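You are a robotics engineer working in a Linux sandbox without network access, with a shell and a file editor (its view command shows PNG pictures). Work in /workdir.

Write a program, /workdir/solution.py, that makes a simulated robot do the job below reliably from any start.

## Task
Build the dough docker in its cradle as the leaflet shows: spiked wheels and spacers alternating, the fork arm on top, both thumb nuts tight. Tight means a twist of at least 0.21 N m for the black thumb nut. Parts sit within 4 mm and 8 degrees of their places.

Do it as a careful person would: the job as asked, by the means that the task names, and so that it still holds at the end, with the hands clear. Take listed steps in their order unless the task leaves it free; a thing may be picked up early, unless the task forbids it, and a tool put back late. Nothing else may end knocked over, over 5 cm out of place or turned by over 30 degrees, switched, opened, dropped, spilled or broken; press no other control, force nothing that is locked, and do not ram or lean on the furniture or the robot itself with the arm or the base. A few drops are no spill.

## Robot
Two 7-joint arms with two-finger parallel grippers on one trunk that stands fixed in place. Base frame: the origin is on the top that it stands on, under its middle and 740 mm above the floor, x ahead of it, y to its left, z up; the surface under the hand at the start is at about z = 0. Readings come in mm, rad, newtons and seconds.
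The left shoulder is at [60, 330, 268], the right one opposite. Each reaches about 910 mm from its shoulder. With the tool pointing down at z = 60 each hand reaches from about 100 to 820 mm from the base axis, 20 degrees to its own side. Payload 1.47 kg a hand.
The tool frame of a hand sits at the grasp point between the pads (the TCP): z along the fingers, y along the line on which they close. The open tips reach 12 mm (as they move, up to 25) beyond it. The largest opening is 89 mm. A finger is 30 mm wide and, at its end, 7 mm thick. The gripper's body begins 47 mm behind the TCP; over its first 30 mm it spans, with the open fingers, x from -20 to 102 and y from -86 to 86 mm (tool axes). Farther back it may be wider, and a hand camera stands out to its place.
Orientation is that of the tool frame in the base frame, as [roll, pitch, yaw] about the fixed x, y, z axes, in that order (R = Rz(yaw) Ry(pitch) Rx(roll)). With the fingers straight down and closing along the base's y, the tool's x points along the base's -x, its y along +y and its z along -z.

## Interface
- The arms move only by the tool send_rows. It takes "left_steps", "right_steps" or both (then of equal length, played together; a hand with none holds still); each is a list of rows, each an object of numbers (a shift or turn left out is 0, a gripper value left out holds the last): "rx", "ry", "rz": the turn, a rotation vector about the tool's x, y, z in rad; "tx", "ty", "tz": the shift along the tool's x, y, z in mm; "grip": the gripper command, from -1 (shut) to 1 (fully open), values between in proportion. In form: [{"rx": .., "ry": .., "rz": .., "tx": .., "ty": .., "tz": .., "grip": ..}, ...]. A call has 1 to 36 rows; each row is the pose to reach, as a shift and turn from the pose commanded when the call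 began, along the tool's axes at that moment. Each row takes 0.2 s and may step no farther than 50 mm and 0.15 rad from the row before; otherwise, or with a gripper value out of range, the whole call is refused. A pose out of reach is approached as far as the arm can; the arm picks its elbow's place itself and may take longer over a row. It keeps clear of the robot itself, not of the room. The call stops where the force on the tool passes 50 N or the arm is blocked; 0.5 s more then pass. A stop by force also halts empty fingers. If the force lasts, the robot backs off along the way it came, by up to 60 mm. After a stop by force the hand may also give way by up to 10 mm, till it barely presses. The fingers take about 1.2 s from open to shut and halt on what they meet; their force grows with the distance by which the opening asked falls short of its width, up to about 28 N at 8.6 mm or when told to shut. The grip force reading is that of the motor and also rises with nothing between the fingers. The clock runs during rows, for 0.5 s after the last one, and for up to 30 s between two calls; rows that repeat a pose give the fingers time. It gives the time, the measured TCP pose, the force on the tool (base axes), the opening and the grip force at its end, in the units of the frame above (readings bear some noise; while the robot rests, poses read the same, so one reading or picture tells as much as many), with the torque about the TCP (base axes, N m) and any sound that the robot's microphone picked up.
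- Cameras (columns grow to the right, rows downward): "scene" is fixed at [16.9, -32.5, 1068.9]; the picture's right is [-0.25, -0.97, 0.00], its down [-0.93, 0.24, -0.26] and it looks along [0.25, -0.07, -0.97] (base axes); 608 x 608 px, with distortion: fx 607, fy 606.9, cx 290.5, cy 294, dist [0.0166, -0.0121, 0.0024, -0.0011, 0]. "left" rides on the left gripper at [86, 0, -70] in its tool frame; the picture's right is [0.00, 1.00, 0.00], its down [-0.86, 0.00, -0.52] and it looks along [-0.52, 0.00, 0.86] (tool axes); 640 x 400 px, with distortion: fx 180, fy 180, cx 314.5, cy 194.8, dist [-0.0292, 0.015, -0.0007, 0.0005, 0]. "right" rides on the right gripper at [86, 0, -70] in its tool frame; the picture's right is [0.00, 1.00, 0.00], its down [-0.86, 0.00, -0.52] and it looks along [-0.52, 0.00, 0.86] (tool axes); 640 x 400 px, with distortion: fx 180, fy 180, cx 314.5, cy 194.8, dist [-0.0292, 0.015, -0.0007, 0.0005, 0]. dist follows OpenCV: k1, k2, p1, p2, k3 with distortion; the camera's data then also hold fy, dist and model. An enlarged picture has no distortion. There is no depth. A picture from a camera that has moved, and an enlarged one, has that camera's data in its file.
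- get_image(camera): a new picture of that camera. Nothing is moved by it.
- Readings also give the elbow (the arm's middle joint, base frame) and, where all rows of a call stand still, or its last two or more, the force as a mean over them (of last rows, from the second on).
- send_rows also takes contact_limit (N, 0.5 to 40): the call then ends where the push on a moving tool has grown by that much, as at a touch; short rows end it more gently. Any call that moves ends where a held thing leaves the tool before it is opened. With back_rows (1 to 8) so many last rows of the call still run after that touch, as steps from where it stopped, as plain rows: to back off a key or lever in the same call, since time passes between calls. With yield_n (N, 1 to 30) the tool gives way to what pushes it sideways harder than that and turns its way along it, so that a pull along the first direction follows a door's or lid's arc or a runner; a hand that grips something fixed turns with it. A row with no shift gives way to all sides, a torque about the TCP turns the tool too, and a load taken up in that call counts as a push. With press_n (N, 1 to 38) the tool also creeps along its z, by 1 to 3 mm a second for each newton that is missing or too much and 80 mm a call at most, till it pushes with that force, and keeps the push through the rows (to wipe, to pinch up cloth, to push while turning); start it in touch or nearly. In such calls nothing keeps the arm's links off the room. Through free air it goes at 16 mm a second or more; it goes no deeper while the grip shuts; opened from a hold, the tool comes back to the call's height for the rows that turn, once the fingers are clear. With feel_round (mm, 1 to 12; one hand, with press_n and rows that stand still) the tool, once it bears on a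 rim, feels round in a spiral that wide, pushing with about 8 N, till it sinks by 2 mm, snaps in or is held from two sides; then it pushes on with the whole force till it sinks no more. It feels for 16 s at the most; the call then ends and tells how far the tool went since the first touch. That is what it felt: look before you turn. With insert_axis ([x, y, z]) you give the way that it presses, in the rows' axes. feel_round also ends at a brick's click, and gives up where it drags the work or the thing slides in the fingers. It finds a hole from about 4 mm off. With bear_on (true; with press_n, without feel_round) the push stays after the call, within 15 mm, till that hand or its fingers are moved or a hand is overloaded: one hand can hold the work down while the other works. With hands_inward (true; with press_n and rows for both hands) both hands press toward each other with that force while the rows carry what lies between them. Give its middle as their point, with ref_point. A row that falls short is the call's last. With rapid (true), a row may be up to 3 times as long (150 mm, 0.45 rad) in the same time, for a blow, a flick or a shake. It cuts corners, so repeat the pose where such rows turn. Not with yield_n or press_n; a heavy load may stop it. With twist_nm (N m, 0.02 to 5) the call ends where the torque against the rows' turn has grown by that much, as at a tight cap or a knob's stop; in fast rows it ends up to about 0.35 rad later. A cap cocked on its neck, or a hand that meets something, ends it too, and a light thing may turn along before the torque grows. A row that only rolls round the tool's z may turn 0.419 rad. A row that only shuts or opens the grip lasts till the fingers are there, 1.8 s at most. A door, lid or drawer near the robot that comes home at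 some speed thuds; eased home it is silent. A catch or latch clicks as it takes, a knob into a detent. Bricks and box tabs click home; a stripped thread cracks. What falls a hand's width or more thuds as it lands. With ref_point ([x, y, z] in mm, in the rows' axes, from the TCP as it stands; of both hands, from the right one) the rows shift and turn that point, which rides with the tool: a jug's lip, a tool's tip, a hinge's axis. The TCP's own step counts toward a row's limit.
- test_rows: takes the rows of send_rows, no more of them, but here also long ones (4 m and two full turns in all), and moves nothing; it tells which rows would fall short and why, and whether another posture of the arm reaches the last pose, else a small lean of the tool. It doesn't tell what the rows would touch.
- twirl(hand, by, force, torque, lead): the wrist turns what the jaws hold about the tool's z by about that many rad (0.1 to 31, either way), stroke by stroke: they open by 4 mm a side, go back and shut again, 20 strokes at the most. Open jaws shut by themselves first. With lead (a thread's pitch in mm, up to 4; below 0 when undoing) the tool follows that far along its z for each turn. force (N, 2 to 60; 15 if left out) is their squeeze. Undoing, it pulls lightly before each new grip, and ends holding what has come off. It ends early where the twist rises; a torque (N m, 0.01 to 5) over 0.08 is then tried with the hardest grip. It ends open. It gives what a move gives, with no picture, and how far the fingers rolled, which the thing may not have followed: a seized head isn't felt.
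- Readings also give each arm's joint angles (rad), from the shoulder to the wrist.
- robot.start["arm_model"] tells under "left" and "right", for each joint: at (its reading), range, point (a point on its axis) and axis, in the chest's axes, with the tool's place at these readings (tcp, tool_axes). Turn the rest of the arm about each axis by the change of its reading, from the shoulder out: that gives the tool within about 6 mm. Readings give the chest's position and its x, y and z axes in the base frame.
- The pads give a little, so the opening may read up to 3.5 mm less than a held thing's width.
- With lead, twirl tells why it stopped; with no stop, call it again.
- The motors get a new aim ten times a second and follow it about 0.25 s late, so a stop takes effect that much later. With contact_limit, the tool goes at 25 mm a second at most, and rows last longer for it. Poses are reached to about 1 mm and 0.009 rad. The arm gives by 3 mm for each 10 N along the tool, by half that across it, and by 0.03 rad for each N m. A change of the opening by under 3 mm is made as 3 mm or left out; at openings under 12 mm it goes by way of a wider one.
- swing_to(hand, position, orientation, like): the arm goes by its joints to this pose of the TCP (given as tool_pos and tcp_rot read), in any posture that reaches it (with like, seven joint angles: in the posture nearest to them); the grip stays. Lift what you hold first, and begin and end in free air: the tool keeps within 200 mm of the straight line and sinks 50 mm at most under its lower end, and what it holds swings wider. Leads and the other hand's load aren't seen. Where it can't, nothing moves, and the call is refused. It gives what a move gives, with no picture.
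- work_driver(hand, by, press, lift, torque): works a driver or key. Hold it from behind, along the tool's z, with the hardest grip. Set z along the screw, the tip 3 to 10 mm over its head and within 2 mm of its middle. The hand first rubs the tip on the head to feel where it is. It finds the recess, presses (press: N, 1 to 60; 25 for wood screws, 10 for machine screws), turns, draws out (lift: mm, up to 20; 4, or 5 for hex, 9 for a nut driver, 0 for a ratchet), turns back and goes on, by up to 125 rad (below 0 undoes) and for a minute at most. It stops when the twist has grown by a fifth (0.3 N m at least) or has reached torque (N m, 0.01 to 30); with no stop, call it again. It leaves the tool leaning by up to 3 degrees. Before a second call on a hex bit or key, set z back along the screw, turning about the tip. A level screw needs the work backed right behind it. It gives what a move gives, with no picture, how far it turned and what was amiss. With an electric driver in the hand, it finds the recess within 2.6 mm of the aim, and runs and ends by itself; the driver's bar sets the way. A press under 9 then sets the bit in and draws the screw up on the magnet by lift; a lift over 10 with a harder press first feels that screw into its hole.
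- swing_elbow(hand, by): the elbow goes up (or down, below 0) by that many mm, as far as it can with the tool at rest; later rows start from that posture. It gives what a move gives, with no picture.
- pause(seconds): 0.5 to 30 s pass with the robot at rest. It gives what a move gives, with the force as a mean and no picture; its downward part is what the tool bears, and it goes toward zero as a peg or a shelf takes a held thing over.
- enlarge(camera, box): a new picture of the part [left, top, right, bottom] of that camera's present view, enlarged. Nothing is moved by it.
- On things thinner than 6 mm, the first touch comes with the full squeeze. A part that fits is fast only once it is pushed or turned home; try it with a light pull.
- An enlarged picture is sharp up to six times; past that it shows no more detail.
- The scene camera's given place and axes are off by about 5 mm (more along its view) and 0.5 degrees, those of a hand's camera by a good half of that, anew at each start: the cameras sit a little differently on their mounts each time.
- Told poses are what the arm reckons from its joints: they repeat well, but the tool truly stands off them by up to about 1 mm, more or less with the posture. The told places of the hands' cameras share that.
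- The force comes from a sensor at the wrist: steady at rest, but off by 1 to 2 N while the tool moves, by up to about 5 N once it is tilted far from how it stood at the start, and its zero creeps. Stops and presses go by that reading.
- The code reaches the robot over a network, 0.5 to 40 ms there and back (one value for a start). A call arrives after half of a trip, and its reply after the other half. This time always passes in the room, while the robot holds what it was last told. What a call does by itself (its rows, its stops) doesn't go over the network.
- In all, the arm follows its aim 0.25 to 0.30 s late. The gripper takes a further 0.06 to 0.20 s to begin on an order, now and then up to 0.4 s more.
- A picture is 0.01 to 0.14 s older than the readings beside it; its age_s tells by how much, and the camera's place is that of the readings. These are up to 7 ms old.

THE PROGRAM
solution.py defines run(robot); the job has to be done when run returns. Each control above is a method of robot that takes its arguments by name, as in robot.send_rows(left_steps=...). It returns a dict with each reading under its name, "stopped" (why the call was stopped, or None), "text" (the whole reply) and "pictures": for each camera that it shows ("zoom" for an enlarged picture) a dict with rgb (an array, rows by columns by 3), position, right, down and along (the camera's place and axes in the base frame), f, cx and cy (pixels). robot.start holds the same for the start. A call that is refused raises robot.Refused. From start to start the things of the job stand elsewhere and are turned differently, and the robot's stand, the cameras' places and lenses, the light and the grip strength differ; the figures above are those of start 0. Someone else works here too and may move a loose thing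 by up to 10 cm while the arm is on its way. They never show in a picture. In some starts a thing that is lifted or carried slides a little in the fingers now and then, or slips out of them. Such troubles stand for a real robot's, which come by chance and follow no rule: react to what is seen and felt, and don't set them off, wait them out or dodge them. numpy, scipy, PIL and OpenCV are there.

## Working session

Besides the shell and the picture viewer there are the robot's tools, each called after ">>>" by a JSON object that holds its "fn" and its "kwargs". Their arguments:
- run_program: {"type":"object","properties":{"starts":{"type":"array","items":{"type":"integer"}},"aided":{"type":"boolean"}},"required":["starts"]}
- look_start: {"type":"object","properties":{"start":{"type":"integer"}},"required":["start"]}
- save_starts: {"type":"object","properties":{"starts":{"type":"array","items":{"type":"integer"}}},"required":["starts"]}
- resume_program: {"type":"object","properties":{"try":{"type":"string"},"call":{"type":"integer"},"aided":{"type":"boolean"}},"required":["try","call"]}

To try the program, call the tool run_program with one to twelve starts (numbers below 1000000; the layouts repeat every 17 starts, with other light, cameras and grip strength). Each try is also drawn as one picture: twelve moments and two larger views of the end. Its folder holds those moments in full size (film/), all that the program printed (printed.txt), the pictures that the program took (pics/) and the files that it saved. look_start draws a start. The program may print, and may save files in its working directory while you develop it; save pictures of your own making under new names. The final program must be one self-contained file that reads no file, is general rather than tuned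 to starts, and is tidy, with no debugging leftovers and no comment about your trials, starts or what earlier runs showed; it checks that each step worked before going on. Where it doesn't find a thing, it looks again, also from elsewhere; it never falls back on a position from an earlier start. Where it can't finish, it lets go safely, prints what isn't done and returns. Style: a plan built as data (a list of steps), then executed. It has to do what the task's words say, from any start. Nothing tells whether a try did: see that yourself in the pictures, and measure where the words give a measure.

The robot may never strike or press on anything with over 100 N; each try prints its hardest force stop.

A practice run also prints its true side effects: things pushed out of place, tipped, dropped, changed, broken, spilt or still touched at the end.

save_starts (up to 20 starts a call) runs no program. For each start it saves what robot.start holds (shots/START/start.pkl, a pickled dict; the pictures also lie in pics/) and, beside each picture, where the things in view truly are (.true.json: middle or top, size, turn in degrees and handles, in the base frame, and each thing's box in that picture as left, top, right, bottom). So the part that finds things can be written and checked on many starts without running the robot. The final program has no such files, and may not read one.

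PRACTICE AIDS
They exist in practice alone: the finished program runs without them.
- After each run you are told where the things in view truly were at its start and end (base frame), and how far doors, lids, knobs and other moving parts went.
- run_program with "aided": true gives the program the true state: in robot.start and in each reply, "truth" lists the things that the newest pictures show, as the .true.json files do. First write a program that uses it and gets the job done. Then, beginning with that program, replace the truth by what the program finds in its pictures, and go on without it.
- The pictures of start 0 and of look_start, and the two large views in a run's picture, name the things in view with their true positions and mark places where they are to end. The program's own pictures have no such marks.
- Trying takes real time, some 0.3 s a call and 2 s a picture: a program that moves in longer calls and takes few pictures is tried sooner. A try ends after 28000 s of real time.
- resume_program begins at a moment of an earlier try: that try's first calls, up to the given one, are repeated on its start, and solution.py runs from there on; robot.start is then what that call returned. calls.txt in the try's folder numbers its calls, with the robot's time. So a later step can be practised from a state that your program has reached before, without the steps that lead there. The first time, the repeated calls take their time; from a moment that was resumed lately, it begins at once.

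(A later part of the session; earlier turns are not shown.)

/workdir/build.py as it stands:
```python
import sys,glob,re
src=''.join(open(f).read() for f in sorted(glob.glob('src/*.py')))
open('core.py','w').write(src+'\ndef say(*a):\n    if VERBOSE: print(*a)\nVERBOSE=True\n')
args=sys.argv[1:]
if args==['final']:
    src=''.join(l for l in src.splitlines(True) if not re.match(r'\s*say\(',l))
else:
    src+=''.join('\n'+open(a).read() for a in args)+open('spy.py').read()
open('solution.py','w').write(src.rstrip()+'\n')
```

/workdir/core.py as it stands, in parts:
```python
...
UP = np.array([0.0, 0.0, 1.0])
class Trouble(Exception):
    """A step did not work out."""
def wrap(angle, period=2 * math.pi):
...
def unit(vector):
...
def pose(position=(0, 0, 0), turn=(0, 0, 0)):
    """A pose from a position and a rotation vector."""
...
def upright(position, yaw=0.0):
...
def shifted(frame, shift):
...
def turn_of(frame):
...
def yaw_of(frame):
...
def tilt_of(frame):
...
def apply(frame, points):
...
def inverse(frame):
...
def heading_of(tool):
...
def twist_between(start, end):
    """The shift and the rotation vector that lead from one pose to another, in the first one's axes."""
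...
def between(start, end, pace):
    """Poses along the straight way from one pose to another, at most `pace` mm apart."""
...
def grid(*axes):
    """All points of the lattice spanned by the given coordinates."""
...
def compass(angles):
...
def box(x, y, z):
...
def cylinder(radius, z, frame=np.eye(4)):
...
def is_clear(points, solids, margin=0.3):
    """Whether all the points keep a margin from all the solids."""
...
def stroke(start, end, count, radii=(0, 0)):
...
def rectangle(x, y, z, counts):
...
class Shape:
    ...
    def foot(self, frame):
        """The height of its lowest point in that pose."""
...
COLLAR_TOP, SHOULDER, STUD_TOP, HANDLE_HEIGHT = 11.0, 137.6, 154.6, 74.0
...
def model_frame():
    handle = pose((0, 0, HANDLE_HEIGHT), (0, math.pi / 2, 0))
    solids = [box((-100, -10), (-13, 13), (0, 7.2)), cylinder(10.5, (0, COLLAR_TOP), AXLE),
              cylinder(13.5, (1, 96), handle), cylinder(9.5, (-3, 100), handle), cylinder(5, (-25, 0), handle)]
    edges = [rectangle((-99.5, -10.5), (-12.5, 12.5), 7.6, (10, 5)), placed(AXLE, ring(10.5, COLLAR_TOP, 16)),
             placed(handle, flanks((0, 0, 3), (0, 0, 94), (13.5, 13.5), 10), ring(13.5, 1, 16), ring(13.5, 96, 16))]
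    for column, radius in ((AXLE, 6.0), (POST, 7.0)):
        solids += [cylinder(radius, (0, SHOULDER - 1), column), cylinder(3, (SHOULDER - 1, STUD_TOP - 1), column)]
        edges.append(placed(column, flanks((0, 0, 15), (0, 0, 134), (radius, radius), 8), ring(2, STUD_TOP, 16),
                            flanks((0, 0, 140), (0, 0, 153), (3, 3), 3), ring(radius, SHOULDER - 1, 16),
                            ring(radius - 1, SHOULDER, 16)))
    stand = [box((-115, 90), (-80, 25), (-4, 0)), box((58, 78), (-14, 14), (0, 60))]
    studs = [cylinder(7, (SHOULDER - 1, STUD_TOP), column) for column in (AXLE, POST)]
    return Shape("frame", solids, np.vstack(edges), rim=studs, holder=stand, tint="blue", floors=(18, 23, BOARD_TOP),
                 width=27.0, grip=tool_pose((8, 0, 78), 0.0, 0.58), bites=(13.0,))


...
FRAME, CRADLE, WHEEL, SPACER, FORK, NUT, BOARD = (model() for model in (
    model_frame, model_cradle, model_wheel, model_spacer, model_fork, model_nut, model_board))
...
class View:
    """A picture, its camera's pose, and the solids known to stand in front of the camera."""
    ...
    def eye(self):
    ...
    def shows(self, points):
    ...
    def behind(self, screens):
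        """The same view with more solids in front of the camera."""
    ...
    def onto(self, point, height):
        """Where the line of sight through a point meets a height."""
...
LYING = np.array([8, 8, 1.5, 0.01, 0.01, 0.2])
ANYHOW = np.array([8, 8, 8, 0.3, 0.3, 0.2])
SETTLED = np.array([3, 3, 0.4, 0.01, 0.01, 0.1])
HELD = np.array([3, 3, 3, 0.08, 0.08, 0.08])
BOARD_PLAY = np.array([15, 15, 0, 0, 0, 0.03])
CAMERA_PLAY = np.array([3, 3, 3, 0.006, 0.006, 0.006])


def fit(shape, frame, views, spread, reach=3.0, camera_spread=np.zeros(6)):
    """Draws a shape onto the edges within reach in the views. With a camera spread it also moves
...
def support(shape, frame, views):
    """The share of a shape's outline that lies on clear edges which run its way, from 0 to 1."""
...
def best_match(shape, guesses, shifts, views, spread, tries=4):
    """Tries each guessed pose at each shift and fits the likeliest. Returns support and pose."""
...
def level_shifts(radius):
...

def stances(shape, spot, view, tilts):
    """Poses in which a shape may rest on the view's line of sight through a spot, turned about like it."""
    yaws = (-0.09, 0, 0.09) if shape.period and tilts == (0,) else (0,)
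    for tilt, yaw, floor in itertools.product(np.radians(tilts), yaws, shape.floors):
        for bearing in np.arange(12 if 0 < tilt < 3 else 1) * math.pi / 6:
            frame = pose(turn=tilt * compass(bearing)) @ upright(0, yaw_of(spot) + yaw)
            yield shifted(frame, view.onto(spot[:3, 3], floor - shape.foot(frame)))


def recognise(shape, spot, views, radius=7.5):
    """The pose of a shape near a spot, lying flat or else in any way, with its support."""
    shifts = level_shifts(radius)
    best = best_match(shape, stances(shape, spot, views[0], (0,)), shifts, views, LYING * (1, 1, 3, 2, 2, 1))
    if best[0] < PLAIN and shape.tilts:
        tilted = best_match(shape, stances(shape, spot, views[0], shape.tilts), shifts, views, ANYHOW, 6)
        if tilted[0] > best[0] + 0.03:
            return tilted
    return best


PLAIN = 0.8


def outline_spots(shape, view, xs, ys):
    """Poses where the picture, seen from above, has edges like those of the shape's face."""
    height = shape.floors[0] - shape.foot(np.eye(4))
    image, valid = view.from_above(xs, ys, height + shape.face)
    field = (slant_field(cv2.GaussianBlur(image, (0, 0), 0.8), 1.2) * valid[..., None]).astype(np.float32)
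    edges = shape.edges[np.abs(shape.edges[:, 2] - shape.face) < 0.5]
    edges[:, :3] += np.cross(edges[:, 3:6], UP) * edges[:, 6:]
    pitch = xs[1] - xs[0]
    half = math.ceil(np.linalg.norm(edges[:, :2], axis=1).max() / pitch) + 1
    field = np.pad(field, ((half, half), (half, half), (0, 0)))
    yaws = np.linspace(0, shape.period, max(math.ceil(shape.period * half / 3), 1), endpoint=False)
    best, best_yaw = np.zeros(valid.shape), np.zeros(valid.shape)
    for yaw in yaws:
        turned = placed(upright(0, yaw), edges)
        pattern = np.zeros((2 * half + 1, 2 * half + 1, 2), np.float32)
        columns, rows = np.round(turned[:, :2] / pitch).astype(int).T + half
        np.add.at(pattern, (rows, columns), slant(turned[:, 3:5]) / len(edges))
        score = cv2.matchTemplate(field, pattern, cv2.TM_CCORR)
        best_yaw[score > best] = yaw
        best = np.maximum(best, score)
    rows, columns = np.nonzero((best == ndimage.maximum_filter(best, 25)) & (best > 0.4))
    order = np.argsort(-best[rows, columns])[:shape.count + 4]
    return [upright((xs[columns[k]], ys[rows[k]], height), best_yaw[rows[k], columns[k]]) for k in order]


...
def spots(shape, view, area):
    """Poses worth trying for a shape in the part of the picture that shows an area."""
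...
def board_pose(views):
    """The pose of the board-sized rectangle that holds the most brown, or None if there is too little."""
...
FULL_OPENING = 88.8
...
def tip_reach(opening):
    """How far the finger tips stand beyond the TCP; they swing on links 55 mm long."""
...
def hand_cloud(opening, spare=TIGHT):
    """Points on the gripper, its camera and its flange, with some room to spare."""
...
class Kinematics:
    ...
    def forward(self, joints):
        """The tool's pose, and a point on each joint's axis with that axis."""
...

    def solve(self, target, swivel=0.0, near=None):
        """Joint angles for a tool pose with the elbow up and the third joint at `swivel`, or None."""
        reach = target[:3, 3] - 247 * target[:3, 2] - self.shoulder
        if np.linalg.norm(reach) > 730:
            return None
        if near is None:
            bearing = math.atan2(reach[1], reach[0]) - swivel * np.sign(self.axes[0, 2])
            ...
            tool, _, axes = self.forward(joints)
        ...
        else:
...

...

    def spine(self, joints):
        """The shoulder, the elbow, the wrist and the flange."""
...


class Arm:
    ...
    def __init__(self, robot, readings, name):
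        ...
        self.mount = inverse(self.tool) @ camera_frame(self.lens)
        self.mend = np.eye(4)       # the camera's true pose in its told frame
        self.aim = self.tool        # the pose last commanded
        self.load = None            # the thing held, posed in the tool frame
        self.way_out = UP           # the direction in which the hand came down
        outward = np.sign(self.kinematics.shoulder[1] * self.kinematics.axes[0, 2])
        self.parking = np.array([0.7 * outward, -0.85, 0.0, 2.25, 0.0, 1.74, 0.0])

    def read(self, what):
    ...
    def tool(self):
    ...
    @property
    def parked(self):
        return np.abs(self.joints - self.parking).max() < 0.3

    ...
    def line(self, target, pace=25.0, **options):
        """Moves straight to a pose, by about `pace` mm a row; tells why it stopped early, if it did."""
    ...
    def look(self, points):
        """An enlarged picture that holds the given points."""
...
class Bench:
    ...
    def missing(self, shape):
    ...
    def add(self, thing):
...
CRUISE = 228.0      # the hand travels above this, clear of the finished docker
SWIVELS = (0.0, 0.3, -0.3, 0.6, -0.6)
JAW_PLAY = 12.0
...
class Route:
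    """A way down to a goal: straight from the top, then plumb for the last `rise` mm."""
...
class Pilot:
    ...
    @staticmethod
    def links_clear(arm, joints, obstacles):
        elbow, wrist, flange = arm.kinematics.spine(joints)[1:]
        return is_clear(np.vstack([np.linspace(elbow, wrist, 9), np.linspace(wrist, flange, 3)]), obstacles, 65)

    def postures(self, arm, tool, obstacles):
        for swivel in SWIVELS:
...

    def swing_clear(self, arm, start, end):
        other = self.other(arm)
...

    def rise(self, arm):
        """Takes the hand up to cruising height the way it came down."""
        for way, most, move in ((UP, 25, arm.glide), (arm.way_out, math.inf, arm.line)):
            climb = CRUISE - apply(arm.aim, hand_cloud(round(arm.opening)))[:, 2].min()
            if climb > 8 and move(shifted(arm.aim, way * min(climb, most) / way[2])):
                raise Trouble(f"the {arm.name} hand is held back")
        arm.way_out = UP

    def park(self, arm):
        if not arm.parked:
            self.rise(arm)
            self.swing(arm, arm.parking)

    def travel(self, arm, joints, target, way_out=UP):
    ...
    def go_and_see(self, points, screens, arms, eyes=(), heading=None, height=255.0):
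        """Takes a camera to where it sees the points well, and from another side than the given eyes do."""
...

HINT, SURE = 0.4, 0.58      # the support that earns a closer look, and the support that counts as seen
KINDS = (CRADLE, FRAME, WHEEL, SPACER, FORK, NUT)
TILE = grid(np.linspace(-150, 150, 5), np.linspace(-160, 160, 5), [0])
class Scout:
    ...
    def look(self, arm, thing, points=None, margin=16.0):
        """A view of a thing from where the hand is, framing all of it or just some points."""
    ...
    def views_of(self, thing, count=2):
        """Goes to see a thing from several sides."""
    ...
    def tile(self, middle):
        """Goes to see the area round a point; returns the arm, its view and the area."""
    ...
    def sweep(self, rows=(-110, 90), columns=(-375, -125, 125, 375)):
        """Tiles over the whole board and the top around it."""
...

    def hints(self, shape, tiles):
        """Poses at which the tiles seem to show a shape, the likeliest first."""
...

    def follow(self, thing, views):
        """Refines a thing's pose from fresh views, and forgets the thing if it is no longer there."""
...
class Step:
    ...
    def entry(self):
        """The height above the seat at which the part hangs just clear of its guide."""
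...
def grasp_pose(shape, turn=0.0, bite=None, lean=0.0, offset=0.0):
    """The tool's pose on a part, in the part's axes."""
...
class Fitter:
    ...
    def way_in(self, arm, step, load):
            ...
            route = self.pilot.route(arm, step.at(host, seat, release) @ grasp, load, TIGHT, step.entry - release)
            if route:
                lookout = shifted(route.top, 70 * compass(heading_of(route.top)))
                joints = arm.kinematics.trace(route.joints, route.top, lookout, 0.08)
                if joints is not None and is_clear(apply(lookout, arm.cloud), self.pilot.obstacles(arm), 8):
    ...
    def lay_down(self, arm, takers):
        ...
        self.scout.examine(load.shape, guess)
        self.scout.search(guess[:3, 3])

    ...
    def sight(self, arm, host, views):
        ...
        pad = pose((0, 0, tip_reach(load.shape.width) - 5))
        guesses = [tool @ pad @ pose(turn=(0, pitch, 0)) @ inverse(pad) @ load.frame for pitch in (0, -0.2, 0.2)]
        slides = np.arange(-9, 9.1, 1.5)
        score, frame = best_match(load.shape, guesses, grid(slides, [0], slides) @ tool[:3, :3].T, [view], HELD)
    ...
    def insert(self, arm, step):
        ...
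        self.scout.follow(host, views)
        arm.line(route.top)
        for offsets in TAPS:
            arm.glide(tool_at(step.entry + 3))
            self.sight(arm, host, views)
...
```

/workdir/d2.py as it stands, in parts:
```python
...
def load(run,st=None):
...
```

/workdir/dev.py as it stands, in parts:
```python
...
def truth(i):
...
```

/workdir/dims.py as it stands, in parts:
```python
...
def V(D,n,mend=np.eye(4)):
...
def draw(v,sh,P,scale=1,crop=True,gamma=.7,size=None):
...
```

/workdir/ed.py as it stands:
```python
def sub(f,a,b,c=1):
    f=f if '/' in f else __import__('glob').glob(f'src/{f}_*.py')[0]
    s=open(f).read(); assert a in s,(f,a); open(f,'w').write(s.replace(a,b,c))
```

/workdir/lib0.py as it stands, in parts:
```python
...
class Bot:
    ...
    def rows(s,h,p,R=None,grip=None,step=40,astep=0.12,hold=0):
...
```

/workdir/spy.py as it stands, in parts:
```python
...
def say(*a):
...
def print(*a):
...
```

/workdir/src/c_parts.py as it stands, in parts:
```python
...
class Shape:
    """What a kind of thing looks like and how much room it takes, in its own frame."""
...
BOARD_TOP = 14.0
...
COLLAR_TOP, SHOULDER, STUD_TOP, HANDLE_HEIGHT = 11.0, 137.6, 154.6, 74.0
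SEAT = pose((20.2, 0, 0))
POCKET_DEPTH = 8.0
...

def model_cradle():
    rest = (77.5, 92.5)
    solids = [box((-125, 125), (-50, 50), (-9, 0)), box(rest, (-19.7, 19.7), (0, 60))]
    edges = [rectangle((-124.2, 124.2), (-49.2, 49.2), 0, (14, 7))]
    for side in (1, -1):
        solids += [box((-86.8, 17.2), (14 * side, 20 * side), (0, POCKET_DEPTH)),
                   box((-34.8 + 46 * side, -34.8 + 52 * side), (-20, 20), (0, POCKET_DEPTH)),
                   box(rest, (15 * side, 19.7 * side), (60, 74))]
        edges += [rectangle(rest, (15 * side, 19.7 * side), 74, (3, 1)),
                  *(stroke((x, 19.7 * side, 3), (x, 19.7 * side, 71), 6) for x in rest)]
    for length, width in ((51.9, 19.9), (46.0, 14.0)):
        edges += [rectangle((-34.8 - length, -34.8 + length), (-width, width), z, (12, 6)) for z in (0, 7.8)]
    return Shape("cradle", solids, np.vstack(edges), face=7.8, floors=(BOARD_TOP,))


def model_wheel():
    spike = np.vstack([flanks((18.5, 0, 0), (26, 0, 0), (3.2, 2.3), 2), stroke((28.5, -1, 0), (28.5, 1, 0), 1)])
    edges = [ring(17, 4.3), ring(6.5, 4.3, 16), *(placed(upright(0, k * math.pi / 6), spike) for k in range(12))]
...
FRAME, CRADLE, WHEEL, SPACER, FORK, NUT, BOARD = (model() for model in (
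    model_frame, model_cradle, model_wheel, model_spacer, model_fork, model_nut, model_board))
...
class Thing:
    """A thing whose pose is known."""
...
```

```bash
cd /workdir && cat sheet.py dims.py | head -70; grep -n 'enlarge' runs/020_start1/trace.txt | tail -6; python3 sheet.py 20 1 135 138 148 128
```

```text
import sys
from d2 import *
run=int(sys.argv[1]); st=int(sys.argv[2]); D=load(run,st)
ns=[int(a) for a in sys.argv[3:]] or sorted(D['pics'])
if len(ns)==2 and ns[1]<0: ns=[n for n in sorted(D['pics']) if ns[0]<=n<=-ns[1]]
cols=4 if len(ns)>6 else (3 if len(ns)>4 else 2); w={4:400,3:500,2:640}[cols]; h=w*5//8
ims=[]
for n in ns[:24]:
    im=D['pics'][n]['rgb']; k=min(w/im.shape[1],h/im.shape[0]); ims.append(label(cv2.resize(im,None,fx=k,fy=k,interpolation=cv2.INTER_AREA),n))
tile(ims,'v/a.png',cols)
from d2 import *
from scipy.optimize import least_squares
from types import SimpleNamespace as NS
def hand(w):
    t=tip_reach(w); S=[box((-25,25),(-52,52),(-100,-44))]
    for s in (1,-1): S+=[box((-15,15),(s*w/2,s*(w/2+7)),(t-38,t)),box((-10,10),(s*w/2,s*(w/2+13)),(t-45,t-15)),box((-15,15),(s*w/2,s*(w/2+17)),(t-75,t-38)),box((-10,10),(s*w/2,s*(w/2+42)),(t-95,t-50))]
    return S
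def V(D,n,mend=np.eye(4)):
    p=D['pics'][n]; c=p['cam']
    if c=='scene': return View(p)
    s=D['start']; T=pose(s[c+'_tool_pos'],Rotation.from_euler('xyz',s[c+'_tcp_rot']).as_rotvec())
    mount=inverse(T)@camera_frame(s['pictures'][c]); tool=camera_frame(p)@inverse(mount)
    v=View(p,mend,[x.at(tool) for x in hand(p['state'][c+'_grip_width'])]); v.told=camera_frame(p); v.tool=tool; v.n=n
    return v
def bundle(make,dims,free,P,views,mend=np.eye(4),dof=(1,1,1,0,0,1),cal=False,reaches=(4,3,2,1.5,1,.7,.5,.5),jit=.3):
    dims=dict(dims); P=P.copy(); mend=mend.copy(); dof=np.array(dof,float); nv=len(views); J=np.zeros((nv,3))
    for reach in reaches:
        sh=make(NS(**dims)); obs=[]
        for v,j in zip(views,J):
            v.frame=shifted(v.told@mend,j); X,A,seen=v.outline(sh,P); idx=np.flatnonzero(seen)
            if len(idx)==0: obs.append(None); continue
            off,cl=v.edges_near(X[idx],A[idx],reach); Tg=X[idx]+A[idx]*off[:,None]
            obs.append((idx,apply(inverse(v.frame),Tg),A[idx]@v.frame[:3,:3],cl/(0.05+.4*v.grain(X[idx].mean(0)))))
        fr=free if reach<=2 else []
        def un(x):
            d=dict(dims); 
            for k,dx in zip(fr,x[12+3*nv:]): d[k]+=dx
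            return d,P@pose(x[:3]*dof[:3],x[3:6]*dof[3:]/100),mend@pose(x[6:9]*cal,x[9:12]*cal/100),x[12:12+3*nv].reshape(-1,3)
        def res(x,split=False):
            d,Q,m,jj=un(x); E=placed(Q,make(NS(**d)).edges); out=[]
            for v,o,j in zip(views,obs,jj):
                if o is None: continue
                idx,Tg,A,w=o; f=shifted(v.told@m,j); e=E[idx]; ac=unit(np.cross(e[:,3:6],e[:,:3]-f[:3,3])); X=apply(inverse(f),e[:,:3]+ac*e[:,6:])
                r=((X-Tg)*A).sum(1); c=max(reach/4,.15)
                out.append(r if split else np.sign(r)*np.sqrt(np.log1p((r/c)**2))*c*w/3)
            if split: return out
            return np.concatenate(out+[x[:12]*.05,x[12+3*nv:]*.05,jj.ravel()/jit])
        x=np.zeros(12+3*nv+len(fr)); x[12:12+3*nv]=J.ravel()
        x=least_squares(res,x,max_nfev=8).x; R=res(x,True); dims,P,mend,J=un(x)
    for v,j in zip(views,J): v.frame=shifted(v.told@mend,j)
    print('dims',{k:round(float(dims[k]),2) for k in free}); print('pose',P[:3,3],'yaw %.2f tilt %.2f'%(np.degrees(yaw_of(P)),np.degrees(tilt_of(P))),'mend',mend[:3,3],np.degrees(turn_of(mend)),'mad',np.array([np.median(np.abs(r)) for r in R]),'jit',np.abs(J).max(0))
    return dims,P,mend
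def draw(v,sh,P,scale=1,crop=True,gamma=.7,size=None):
    X,A,seen=v.outline(sh,P); uv=v.project(X[seen]); im=(255*(v.rgb/255.)**gamma).astype(np.uint8); o=np.zeros(2)
    if crop and len(uv):
        lo=np.maximum(uv.min(0)-20,0).astype(int); hi=(uv.max(0)+20).astype(int); im=im[lo[1]:hi[1],lo[0]:hi[0]]; o=lo
    if size: scale=min(size[0]/im.shape[1],size[1]/im.shape[0])
    im=cv2.resize(im,None,fx=scale,fy=scale,interpolation=cv2.INTER_CUBIC)
    for p in (uv-o+.5)*scale-.5: cv2.circle(im,tuple((p*16).astype(int).tolist()),18,(255,0,0),-1,cv2.LINE_AA,4)
    return label(im,getattr(v,'n',''))
155:#126 enlarge right 
158:#128 enlarge right 
166:#135 enlarge right 
170:#138 enlarge right 
186:#148 enlarge right 
225:TIME 338 {'swing_to': 98, 'enlarge': 39, 'send_rows': 23} cpu 179 cores 2 Sat Dec 26 02:12:24 2026
```

View /workdir/v/a.png

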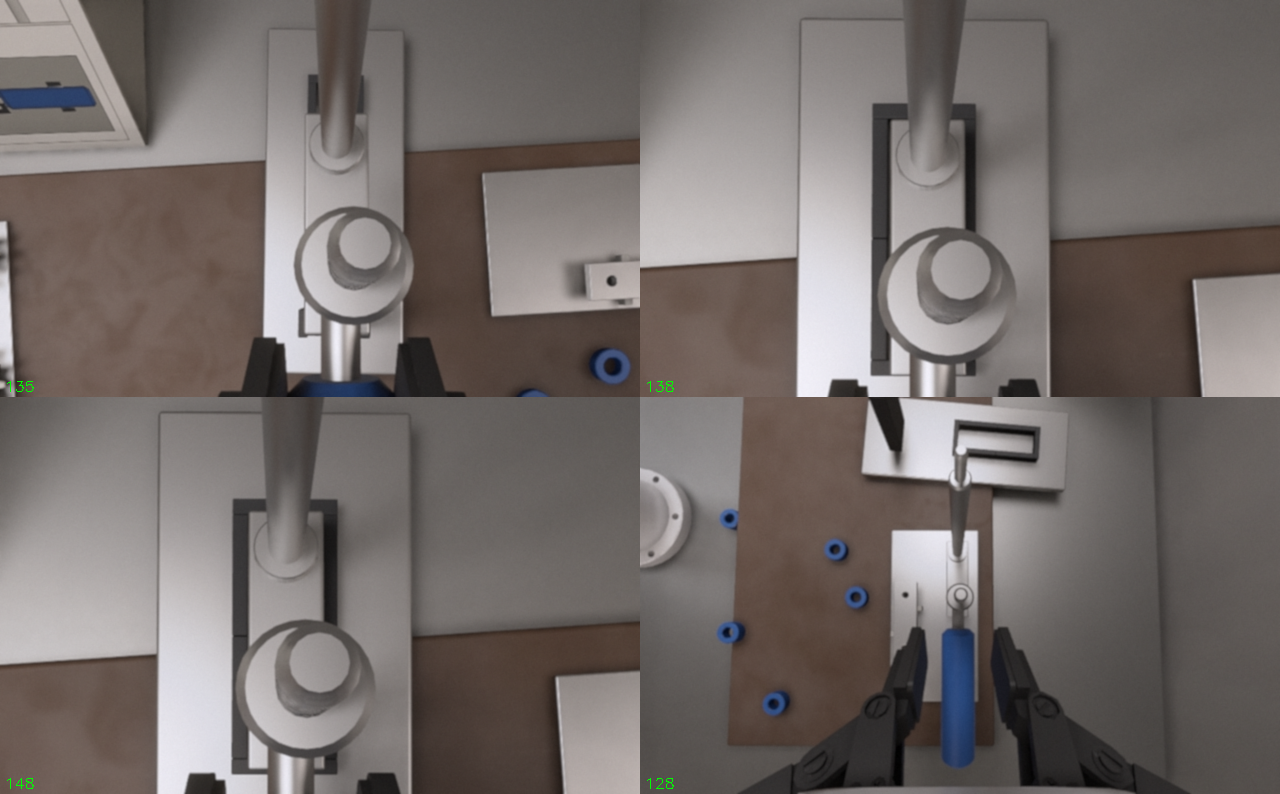

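```bash
cd /workdir && cp -r src src_v2 && cat > e1.py <<'E'
from ed import sub
# cradle origin at the pocket's middle
sub('c','SEAT = pose((20.2, 0, 0))','SEAT = pose((55, 0, 0))')
s=open('src/c_parts.py').read()
a=s.index('def model_cradle'); b=s.index('def model_wheel')
s=s[:a]+'''def model_cradle():
    """The cradle, with the middle of its pocket's floor as the origin."""
    rest = (112.3, 127.3)
    solids = [box((-90.2, 159.8), (-50, 50), (-9, 0)), box(rest, (-19.7, 19.7), (0, 60))]
    edges = [rectangle((-89.4, 159.0), (-49.2, 49.2), 0, (14, 7))]
    for side in (1, -1):
        solids += [box((-52, 52), (14 * side, 20 * side), (0, POCKET_DEPTH)),
                   box((46 * side, 52 * side), (-20, 20), (0, POCKET_DEPTH)),
                   box(rest, (15 * side, 19.7 * side), (60, 74))]
        edges += [rectangle(rest, (15 * side, 19.7 * side), 74, (3, 1)),
                  *(stroke((x, 19.7 * side, 3), (x, 19.7 * side, 71), 6) for x in rest)]
    for length, width in ((51.9, 19.9), (46.0, 14.0)):
        edges += [rectangle((-length, length), (-width, width), z, (12, 6)) for z in (0, 7.8)]
    return Shape("cradle", solids, np.vstack(edges), face=7.8, floors=(BOARD_TOP,))


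'''+s[b:]
open('src/c_parts.py','w').write(s)
E
python3 e1.py && python3 build.py && cat > t11.py <<'E'
from dims import *
D=load(20,1)
ns=sorted(D['pics']); print([(n,D['pics'][n]['cam'][0]) for n in ns[:22]])
for t in truth(1):
    if 'cradle' in t['name'] or 'frame' in t['name']: print(t)
cal={h:[n for n in ns[8:20] if D['pics'][n]['cam']==h] for h in ('right','left')}
g=upright((481,-241,23),math.radians(176.4))@pose((-34.8,0,0))
for h in cal:
  for z in (23,21):
    views=[V(D,n) for n in cal[h]]; g[2,3]=z
    fr,m=fit(CRADLE,g,views,LYING*(1,1,0,2,2,1),8.0,CAMERA_PLAY)
    print(h,z,round(support(CRADLE,fr,views),2),fr[:3,3],np.degrees(turn_of(upright(0,-yaw_of(fr))@fr)),m[:3,3],np.degrees(turn_of(m)))
    if h=='right': M=m; FR=fr
ims=[]
for n in (135,138,148):
    v=V(D,n,M); held=v.tool@inverse(grasp_pose(FRAME)); 
    vb=v.behind(Thing(FRAME,held).solids)
    s,f=best_match(CRADLE,[FR],level_shifts(6),[vb],SETTLED); print(n,'cradle',round(s,2),f[:3,3],'nofit',support(CRADLE,FR,[vb]))
    s,h=best_match(FRAME,[held],grid([-1.5,0,1.5],[0],[0]),[v],HELD); print('  held',round(s,2),(inverse(v.tool)@h)[:3,3],np.degrees(turn_of(inverse(held)@h)),'rel',(inverse(f@SEAT)@h)[:3,3])
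    ims+= [draw(vb,CRADLE,f,crop=False),draw(v,FRAME,h,crop=False)]
tile(ims[2:],'v/a.png',2)
E
python3 t11.py
```

```text
[(3, 'r'), (5, 'r'), (7, 'r'), (9, 'r'), (11, 'r'), (13, 'r'), (15, 'r'), (17, 'r'), (19, 'r'), (21, 'r'), (23, 'r'), (25, 'r'), (27, 'r'), (29, 'r'), (32, 'l'), (34, 'l'), (36, 'l'), (38, 'l'), (40, 'l'), (42, 'l'), (44, 'l'), (46, 'l')]
{'name': 'docker cradle', 'centre': [482.0, -241.0, 54.0], 'size': [250.0, 100.0, 83.0], 'yaw': 176.0, 'tilt': 1, 'foot_top_z': [11.0, 97.0], 'box': [282, 111, 344, 232]}
{'name': 'docker frame', 'centre': [470.0, -465.0, 95.0], 'size': [200.0, 27.0, 155.0], 'yaw': -90.0, 'tilt': 0, 'foot_top_z': [18.0, 173.0], 'box': [96, 171, 246, 235]}
right 23 0.85 [ 515.98 -244.31   23.  ] [ 0.26 -0.8   0.  ] [-2.31  1.49  6.86] [ 0.33  0.12 -0.06]
right 21 0.85 [ 515.98 -244.31   21.  ] [ 0.25 -0.81  0.  ] [-2.28  0.5   8.57] [ 0.33  0.11 -0.06]
left 23 0.88 [ 517.2  -242.71   22.99] [ 0.12 -0.91  0.  ] [ 2.38  1.56 -0.4 ] [ 0.13  0.24 -0.28]
left 21 0.88 [ 517.21 -242.72   20.99] [ 0.12 -0.91  0.  ] [2.36 0.57 1.27] [ 0.14  0.24 -0.27]
135 cradle 0.51 [ 515.23 -244.68   20.8 ] nofit 0.43018495877782775
  held 0.68 [-39.37  -0.21  84.99] [-0.12  0.34  0.03] rel [ 71.48   0.59 141.51]
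138 cradle 0.57 [ 515.65 -244.66   20.48] nofit 0.4842564226869088
  held 0.67 [-39.53  -0.47  84.26] [-0.22  0.13 -0.01] rel [ 2.21  1.25 21.42]
148 cradle 0.56 [ 515.77 -244.64   20.73] nofit 0.49357200264533796
  held 0.65 [-39.04  -0.42  84.2 ] [-0.17  0.28 -0.01] rel [-0.21  0.21 23.35]
```

View /workdir/v/a.png

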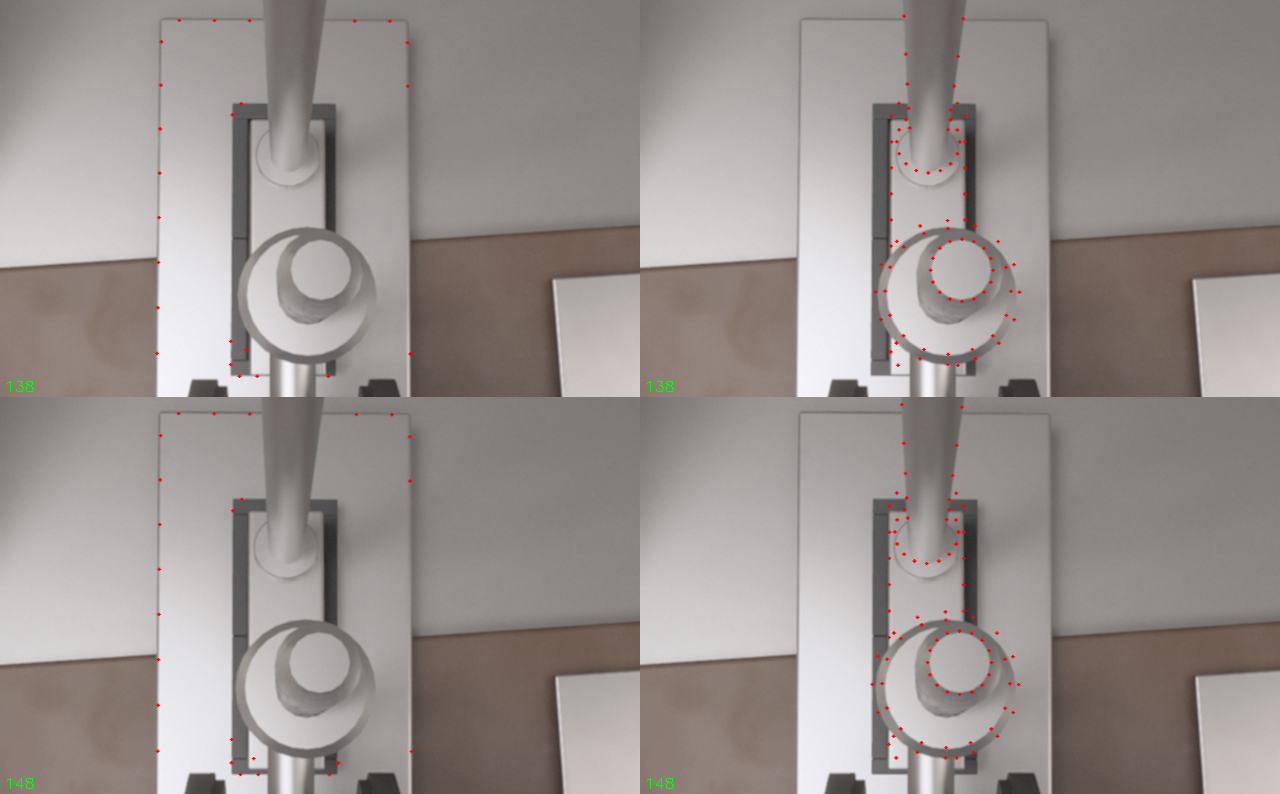

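```bash
cd /workdir && cat > e2.py <<'E'
from ed import sub
def block(f,a,b,new):
    import glob
    f=glob.glob(f'src/{f}_*.py')[0]; s=open(f).read(); i=s.index(a); j=s.index(b,i) if b else len(s); open(f,'w').write(s[:i]+new+s[j:])
sub('c','studs = [cylinder(7, (SHOULDER - 1, STUD_TOP), column)','studs = [cylinder(3.5, (SHOULDER - 1, STUD_TOP), column)')
# kinematics
block('f','    def solve(self','    def spine','''    def steer(self, joints, target, free=1.0):
        """The posture for a tool pose that takes the least turning of the free joints, or None."""
        for _ in range(15):
            tool, points, axes = self.forward(joints)
            spin = cv2.Rodrigues(target[:3, :3] @ tool[:3, :3].T)[0].ravel()
            error = np.r_[(target[:3, 3] - tool[:3, 3]) / 300, spin]
            if np.abs(error).max() < 5e-4:
                return joints
            jacobian = np.vstack([np.cross(axes, tool[:3, 3] - points).T / 300, axes.T]) * free
            step = jacobian.T @ np.linalg.solve(jacobian @ jacobian.T + 1e-4 * np.eye(6), error)
            joints = joints + step * min(1.0, 0.5 / np.abs(step).max())
        return None

    def solve(self, target, swivel):
        """The posture for a tool pose with the elbow up and the third joint at `swivel`, or None."""
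        reach = target[:3, 3] - 247 * target[:3, 2] - self.shoulder
        if np.linalg.norm(reach) > 730:
            return None
        bearing = math.atan2(reach[1], reach[0]) * np.sign(self.axes[0, 2])
        joints = np.array([bearing - swivel, 0.0, swivel, 2.0, 0.0, 1.2, 0.0])
        tool, _, axes = self.forward(joints)
        joints[6] = yaw_of(inverse(tool) @ target) * np.sign(axes[6] @ tool[:3, 2])
        joints = self.steer(joints, target, free=np.arange(7) != 2)
        return None if joints is None else np.r_[joints[:6], wrap(joints[6])]

    def leeway(self, joints):
        """How far a posture is from the joints' ends, from a stretched elbow and from a straight wrist."""
        if joints is None:
            return -math.inf
        return min(*(joints - self.limits[:, 0]), *(self.limits[:, 1] - joints), joints[3] - 0.55, abs(joints[5]) + 0.1)

    def trace(self, joints, start, end, slack):
        """The posture after a straight move, or None if the move would leave the arm no leeway."""
        slack = min(slack, self.leeway(joints) - 0.005)
        for target in between(start, end, 35):
            joints, before = self.steer(joints, target), joints
            if self.leeway(joints) < slack or np.abs(joints - before).max() > 0.45:
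                return None
        return joints

''')
sub('f','''        outward = np.sign(self.kinematics.shoulder[1] * self.kinematics.axes[0, 2])
        self.parking = np.array([0.7 * outward, -0.85, 0.0, 2.25, 0.0, 1.74, 0.0])
''','''        self.parking = self.folded(0.7)

    def folded(self, bearing):
        """A drawn-in posture, turned outward by an angle."""
        outward = np.sign(self.kinematics.shoulder[1] * self.kinematics.axes[0, 2])
        return np.array([bearing * outward, -0.85, 0.0, 2.25, 0.0, 1.74, 0.0])
''')
sub('f',"self.mend = np.eye(4)       # the camera's true pose in its told frame","self.mend = np.eye(4)       # the camera's true pose in its told frame\n        self.calibrated = False")
block('g','    def postures(self','    def swing_clear','''    def choose_parking(self):
        """Turns each arm's parking posture as far outward as the room allows."""
        obstacles = self.bench.obstacles()
        for arm, bearing in itertools.product(self.arms, np.arange(0.0, 0.75, 0.1)):
            joints = arm.folded(bearing)
            hand = apply(arm.kinematics.forward(joints)[0], hand_cloud(FULL_OPENING))
            if bearing == 0 or is_clear(hand, obstacles, 25) and self.links_clear(arm, joints, obstacles, 90):
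                arm.parking = joints

    def postures(self, arm, tool, obstacles):
        for swivel in SWIVELS:
            joints = arm.kinematics.solve(tool, swivel)
            if arm.kinematics.leeway(joints) > 0.12 and self.links_clear(arm, joints, obstacles):
                yield joints

    def descent(self, arm, stops, obstacles):
        """The posture at the first stop that leaves the most leeway on the way through the others, or None."""
        kinematics, best, best_leeway = arm.kinematics, None, 0.0
        for start in self.postures(arm, stops[0], obstacles):
            joints, leeway = start, kinematics.leeway(start)
            for here, there in zip(stops, stops[1:]):
                joints = None if joints is None else kinematics.trace(joints, here, there, 0.08)
                leeway = min(leeway, kinematics.leeway(joints))
            if leeway > best_leeway + 0.04 and self.links_clear(arm, joints, obstacles):
                best, best_leeway = start, leeway
            if best_leeway > 0.35:
                break
        return best

    def route(self, arm, goal, load, spare, rise=25.0, spared=()):
        """A route on which the hand, open or shut on a load, gets to a pose and away again, or None."""
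        obstacles = self.obstacles(arm, *spared)
        hand = np.vstack([hand_cloud(load.shape.width + play, spare) for play in (0, JAW_PLAY)])
        near = shifted(goal, rise * UP)
        if not all(is_clear(apply(tool, hand), obstacles) for tool in between(near, goal, 12)[::-1]):
            return None
        climb, cloud = max(CRUISE - apply(near, hand)[:, 2].min(), 30), np.vstack([hand, load.hull])
        for way_out in (UP, -goal[:3, 2])[:1 if goal[2, 2] < -0.99 else 2]:
            top = shifted(near, way_out * climb / way_out[2])
            joints = self.descent(arm, (top, near, goal), obstacles)
            if joints is not None and all(is_clear(apply(tool, cloud), obstacles) for tool in between(near, top, 20)):
                return Route(joints, top, goal, way_out, rise)
        return None

''')
sub('g','def links_clear(arm, joints, obstacles):','def links_clear(arm, joints, obstacles, margin=65.0):')
sub('g','np.linspace(wrist, flange, 3)]), obstacles, 65)','np.linspace(wrist, flange, 3)]), obstacles, margin)')
block('g','    def rise(self','    def park','''    def rise(self, arm):
        """Takes the hand up to cruising height: plumb at first, then the way it came down or any that it can."""
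        inward = unit((arm.kinematics.shoulder - arm.aim[:3, 3]) * (1, 1, 0))
        ways = [arm.way_out, UP, *(UP + 0.4 * inward @ upright(0, k * math.pi / 2)[:3, :3] for k in range(4))]
        for most, move in ((25, arm.glide), (math.inf, arm.line)):
            climb = CRUISE - apply(arm.aim, hand_cloud(round(arm.opening)))[:, 2].min()
            if climb > 8:
                targets = [shifted(arm.aim, way * min(climb, most) / way[2]) for way in ways[most < math.inf:]]
                if move(next(filter(arm.can_reach, targets), targets[0])):
                    raise Trouble(f"the {arm.name} hand is held back")
        arm.way_out = UP

''')
# finding
block('e','def stances(','def outline_spots','''def stances(shape, spot, view, tilts):
    """Poses in which a shape may rest on the view's line of sight through a spot, turned about like it."""
    yaws = (-0.09, 0, 0.09) if shape.period and tilts == FLAT else (0,)
    for tilt, yaw, floor in itertools.product(np.radians(tilts), yaws, shape.floors):
        for bearing in np.arange(12 if 0 < tilt < 3 else 1) * math.pi / 6:
            frame = pose(turn=tilt * compass(bearing)) @ upright(0, yaw_of(spot) + yaw)
            yield shifted(frame, view.onto(spot[:3, 3], floor - shape.foot(frame)))


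def recognise(shape, spot, views, radius=7.5, flat_only=False):
    """The pose of a shape near a spot, lying flat or else in any way, with its support."""
    shifts = level_shifts(radius)
    best = best_match(shape, stances(shape, spot, views[0], FLAT), shifts, views, LYING * (1, 1, 3, 2, 2, 1))
    if best[0] < PLAIN and shape.tilts and not flat_only:
        tilted = best_match(shape, stances(shape, spot, views[0], shape.tilts), shifts, views, ANYHOW, 6)
        if tilted[0] > best[0] + 0.03:
            return tilted
    return best


''')
sub('e','CAMERA_PLAY = np.array([3, 3, 3, 0.006, 0.006, 0.006])\n','''CAMERA_PLAY = np.array([3, 3, 5, 0.006, 0.006, 0.006])

# The support that earns a closer look, that counts as seen, and that leaves no doubt.
HINT, SURE, PLAIN = 0.4, 0.58, 0.8
FLAT = (0,)
''')
sub('e','''    yaws = np.linspace(0, shape.period, max(math.ceil(shape.period * half / 3), 1), endpoint=False)
''','''    span = min(shape.period, math.pi)
    yaws = np.linspace(0, span, max(math.ceil(span * half / 3), 1), endpoint=False)
''')
sub('e','''    return [upright((xs[columns[k]], ys[rows[k]], height), best_yaw[rows[k], columns[k]]) for k in order]
''','''    return [upright((xs[column], ys[row], height), best_yaw[row, column] + turn)
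            for row, column in zip(rows[order], columns[order]) for turn in (0, math.pi)[:1 + (shape.period > span)]]
''')
sub('h','HINT, SURE = 0.4, 0.58      # the support that earns a closer look, and the support that counts as seen\n','')
block('h','    def hints(self','    def follow','''    def hints(self, shape, sightings, flat_only):
        """Poses at which a shape seems to lie among the spots seen, the likeliest first."""
        found = []
        for spot, view in sightings:
            if self.is_vacant(spot):
                score, frame = recognise(shape, spot, [view], flat_only=flat_only)
                if score > (SURE if flat_only else HINT):
                    found.append(((score - HINT) * view.shows(apply(frame, shape.hull)).mean() ** 2, frame))
        say('hints', shape.name, flat_only, [(round(s, 2), f[:3, 3].round().tolist()) for s, f in sorted(found, key=lambda e: -e[0])][:14])
        return [frame for _, frame in sorted(found, key=lambda entry: -entry[0])]

    def sightings(self, shape, tiles):
        return [(spot, view.behind(self.bench.solids())) for _, view, area in tiles
                for spot in spots(shape, view.behind(self.bench.solids()), area)]

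    def is_vacant(self, frame):
        return is_clear(frame[None, :3, 3], self.bench.solids(), 2)

    def examine(self, shape, guess):
        """Looks at a likely place from two sides, and notes the thing if it is there."""
        score, frame = recognise(shape, guess, self.views_of(Thing(shape, guess)), radius=12)
        say('EXAMINE', shape.name, round(score, 2), frame[:3, 3], 'yaw %.1f tilt %.1f' % (math.degrees(yaw_of(frame)), math.degrees(tilt_of(frame))))
        if score > SURE and self.is_vacant(frame):
            self.bench.add(Thing(shape, frame))

    def find(self, shape, tiles):
        """Examines the places where the tiles seem to show a shape, until none of its kind is missing."""
        tried, sightings = [], self.sightings(shape, tiles)
        for flat_only in (True, False):
            for guess in self.hints(shape, sightings, flat_only):
                weights = ((1,), (5 * (shape.size > 100),))
                if self.is_vacant(guess) and all(np.linalg.norm(twist_between(other, guess) * weights) > 12 for other in tried):
                    tried.append(guess)
                    self.examine(shape, guess)
                if self.bench.missing(shape) <= 0:
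                    return

    def search(self, *rounds):
        """Looks for whatever is missing: in the given rounds of tiles, then all over from two sets of viewpoints."""
        for take_tiles in (*rounds, lambda: self.sweep((-210, -10, 170), (-480, -240, 0, 240, 480)), self.sweep):
            wanted = [shape for shape in KINDS if self.bench.missing(shape) > 0]
            if wanted:
                tiles = take_tiles()
                for shape in wanted:
                    self.find(shape, tiles)

    def search_near(self, place):
        self.search(lambda: [self.tile(place)], self.sweep)

    def calibrate(self, arm, guess):
        """Works out how the hand's camera truly sits, from six views of the cradle; returns the cradle's pose."""
        cradle, views, fits = Thing(CRADLE, guess), [], []
        for index in range(6):
            self.pilot.go_and_see(cradle.hull, self.bench.rig, [arm], [view.eye for view in views[-1:]],
                                  heading=index * math.pi / 3, height=(255.0, 330.0)[index % 2])
            views.append(self.look(arm, cradle))
        for turn in (0, math.pi):
            copies = [copy.copy(view) for view in views]
            level = upright((*guess[:2, 3], BOARD_TOP - CRADLE.foot(np.eye(4))), yaw_of(guess) + turn)
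            frame, mend = fit(CRADLE, level, copies, LYING * (1, 1, 0, 1, 1, 1), 8.0, CAMERA_PLAY)
            fits.append((support(CRADLE, frame, copies), frame, mend))
        score, frame, mend = max(fits, key=lambda entry: entry[0])
        say('CALIBRATE', arm.name, [round(f[0], 2) for f in fits], frame[:3, 3], 'tilt %.2f' % math.degrees(tilt_of(frame)), mend[:3, 3], np.degrees(turn_of(mend)))
        if score < SURE + 0.1:
            raise Trouble(f"the {arm.name} camera's views of the cradle do not agree")
        arm.mend = arm.mend @ mend
        return frame

    def level(self):
        """Corrects the cameras' heights, so that the things that lie flat rest on their floors."""
        gaps = [min((thing.shape.foot(thing.frame) - floor for floor in thing.shape.floors), key=abs)
                for thing in self.bench.things if tilt_of(thing.frame) < 0.05]
        gap = float(np.median(gaps + [0.0]))
        say('LEVEL', gap, np.array(gaps))
        for item in self.bench.things + self.bench.holders:
            item.frame = shifted(item.frame, -gap * UP)
        for arm in self.bench.arms:
            arm.mend = inverse(arm.mount) @ pose((0, 0, gap)) @ arm.mount @ arm.mend

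    def survey(self):
        """Finds the board, tunes both cameras and finds all the things."""
        bench = self.bench
        pictures = [arm.robot.get_image(camera=camera)["pictures"][camera]
                    for arm in bench.arms[:1] for camera in ("scene", "left", "right")]
        bench.board = board_pose([View(picture) for picture in pictures])
        if bench.board is None:
            raise Trouble("the board is not to be seen")
        self.pilot.choose_parking()
        tiles = self.sweep()
        guesses = self.hints(CRADLE, self.sightings(CRADLE, tiles), flat_only=False)
        if not guesses:
            raise Trouble("the cradle is not to be seen")
        for arm in sorted(bench.arms, key=lambda arm: arm.parked):
            guesses[0] = self.calibrate(arm, guesses[0])
        bench.add(Thing(CRADLE, guesses[0]))
        for arm, view, _ in tiles:
            view.frame = view.frame @ arm.mend
        bench.board = fit(BOARD, bench.board, [view.behind(bench.rig) for _, view, _ in tiles], BOARD_PLAY, 25)[0]
        say('BOARD', bench.board[:3, 3], math.degrees(yaw_of(bench.board)))
        self.search(lambda: tiles)
        self.level()

''')
sub('f',"\n        self.calibrated = False","")
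# fitter
sub('i','''            if route:
                lookout = shifted(route.top, 70 * compass(heading_of(route.top)))
                joints''','''            for aside in (0.55, -0.55) if route else ():
                lookout = shifted(route.top, 85 * compass(heading_of(route.top) + aside))
                joints''')
sub('i','''        guesses = [tool @ pad @ pose(turn=(0, pitch, 0)) @ inverse(pad) @ load.frame for pitch in (0, -0.2, 0.2)]
''','''        pitches = np.linspace(-0.2, 0.2, 2 * math.ceil(load.shape.size / 12) + 1)
        guesses = [tool @ pad @ pose(turn=(0, pitch, 0)) @ inverse(pad) @ load.frame for pitch in pitches]
''')
sub('i','''        arm.line(route.top)
''','''        arm.line(route.top)
        arm.way_out = route.way_out
''')
sub('i','self.scout.search(guess[:3, 3])','self.scout.search_near(guess[:3, 3])')
E
python3 e2.py && python3 build.py && cat >> t11.py <<'E'
print('---')
ims=[]
for st in (1,0):
  D=load(20,st); ns=sorted(D['pics'])
  cal=[n for n in ns[8:20] if D['pics'][n]['cam']=='right']
  g=(upright((481,-241,21),math.radians(176.4)) if st else upright((329,-205,23),math.radians(36.6)))@pose((-34.8,0,0))
  FR,M=fit(CRADLE,g,[V(D,n) for n in cal],LYING*(1,1,0,2,2,1),8.0,CAMERA_PLAY)
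  for n in ns[-2 if st==0 else -3:]:
    v=V(D,n,M); tool=v.tool; lf=inverse(grasp_pose(FRAME)); held=tool@lf
    vb=v.behind(Thing(FRAME,held).solids)
    s,f=best_match(CRADLE,[FR],level_shifts(6),[vb],SETTLED); print(n,'cradle',round(s,2),f[:3,3],'nofit',support(CRADLE,FR,[vb]))
    pad = pose((0, 0, tip_reach(27) - 5)); pitches = np.linspace(-0.2, 0.2, 2 * math.ceil(FRAME.size / 12) + 1)
    guesses = [tool @ pad @ pose(turn=(0, pitch, 0)) @ inverse(pad) @ lf for pitch in pitches]
    slides = np.arange(-9, 9.1, 1.5)
    s,h=best_match(FRAME, guesses, grid(slides, [0], slides) @ tool[:3, :3].T, [v], HELD); print('  held',round(s,2),(inverse(v.tool)@h)[:3,3],np.degrees(turn_of(inverse(held)@h)),'rel',(inverse(f@SEAT)@h)[:3,3])
    ims+= [draw(vb,CRADLE,f,crop=False),draw(v,FRAME,h,crop=False)]
tile(ims[2:4]+ims[-2:],'v/a.png',2)
E
python3 t11.py | sed -n '/---/,$p'
```

```text
---
135 cradle 0.6 [ 515.23 -244.58   20.81] nofit 0.5353742547327298
  held 0.82 [-43.26  -0.44  83.67] [-0.23 -1.24 -0.03] rel [ 75.42   0.52 140.5 ]
138 cradle 0.74 [ 515.59 -244.59   20.44] nofit 0.7103430190076127
  held 0.83 [-43.76  -0.53  83.01] [-0.29 -1.55  0.08] rel [ 6.33  1.23 20.25]
148 cradle 0.69 [ 515.77 -244.63   20.74] nofit 0.621561933070691
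  held 0.83 [-43.17  -0.48  83.37] [-0.26 -1.27  0.06] rel [ 3.69  0.21 21.85]
138 cradle 0.75 [ 300.89 -226.31   23.05] nofit 0.7796269181653767
  held 0.84 [-35.74  -0.31  81.39] [-0.01 -0.07 -0.01] rel [154.03   0.83 145.77]
141 cradle 0.75 [ 300.86 -226.07   22.7 ] nofit 0.7366024053778056
  held 0.9 [-35.41  -0.4   81.41] [-0.06  0.05 -0.04] rel [-0.46  0.4  23.45]
```

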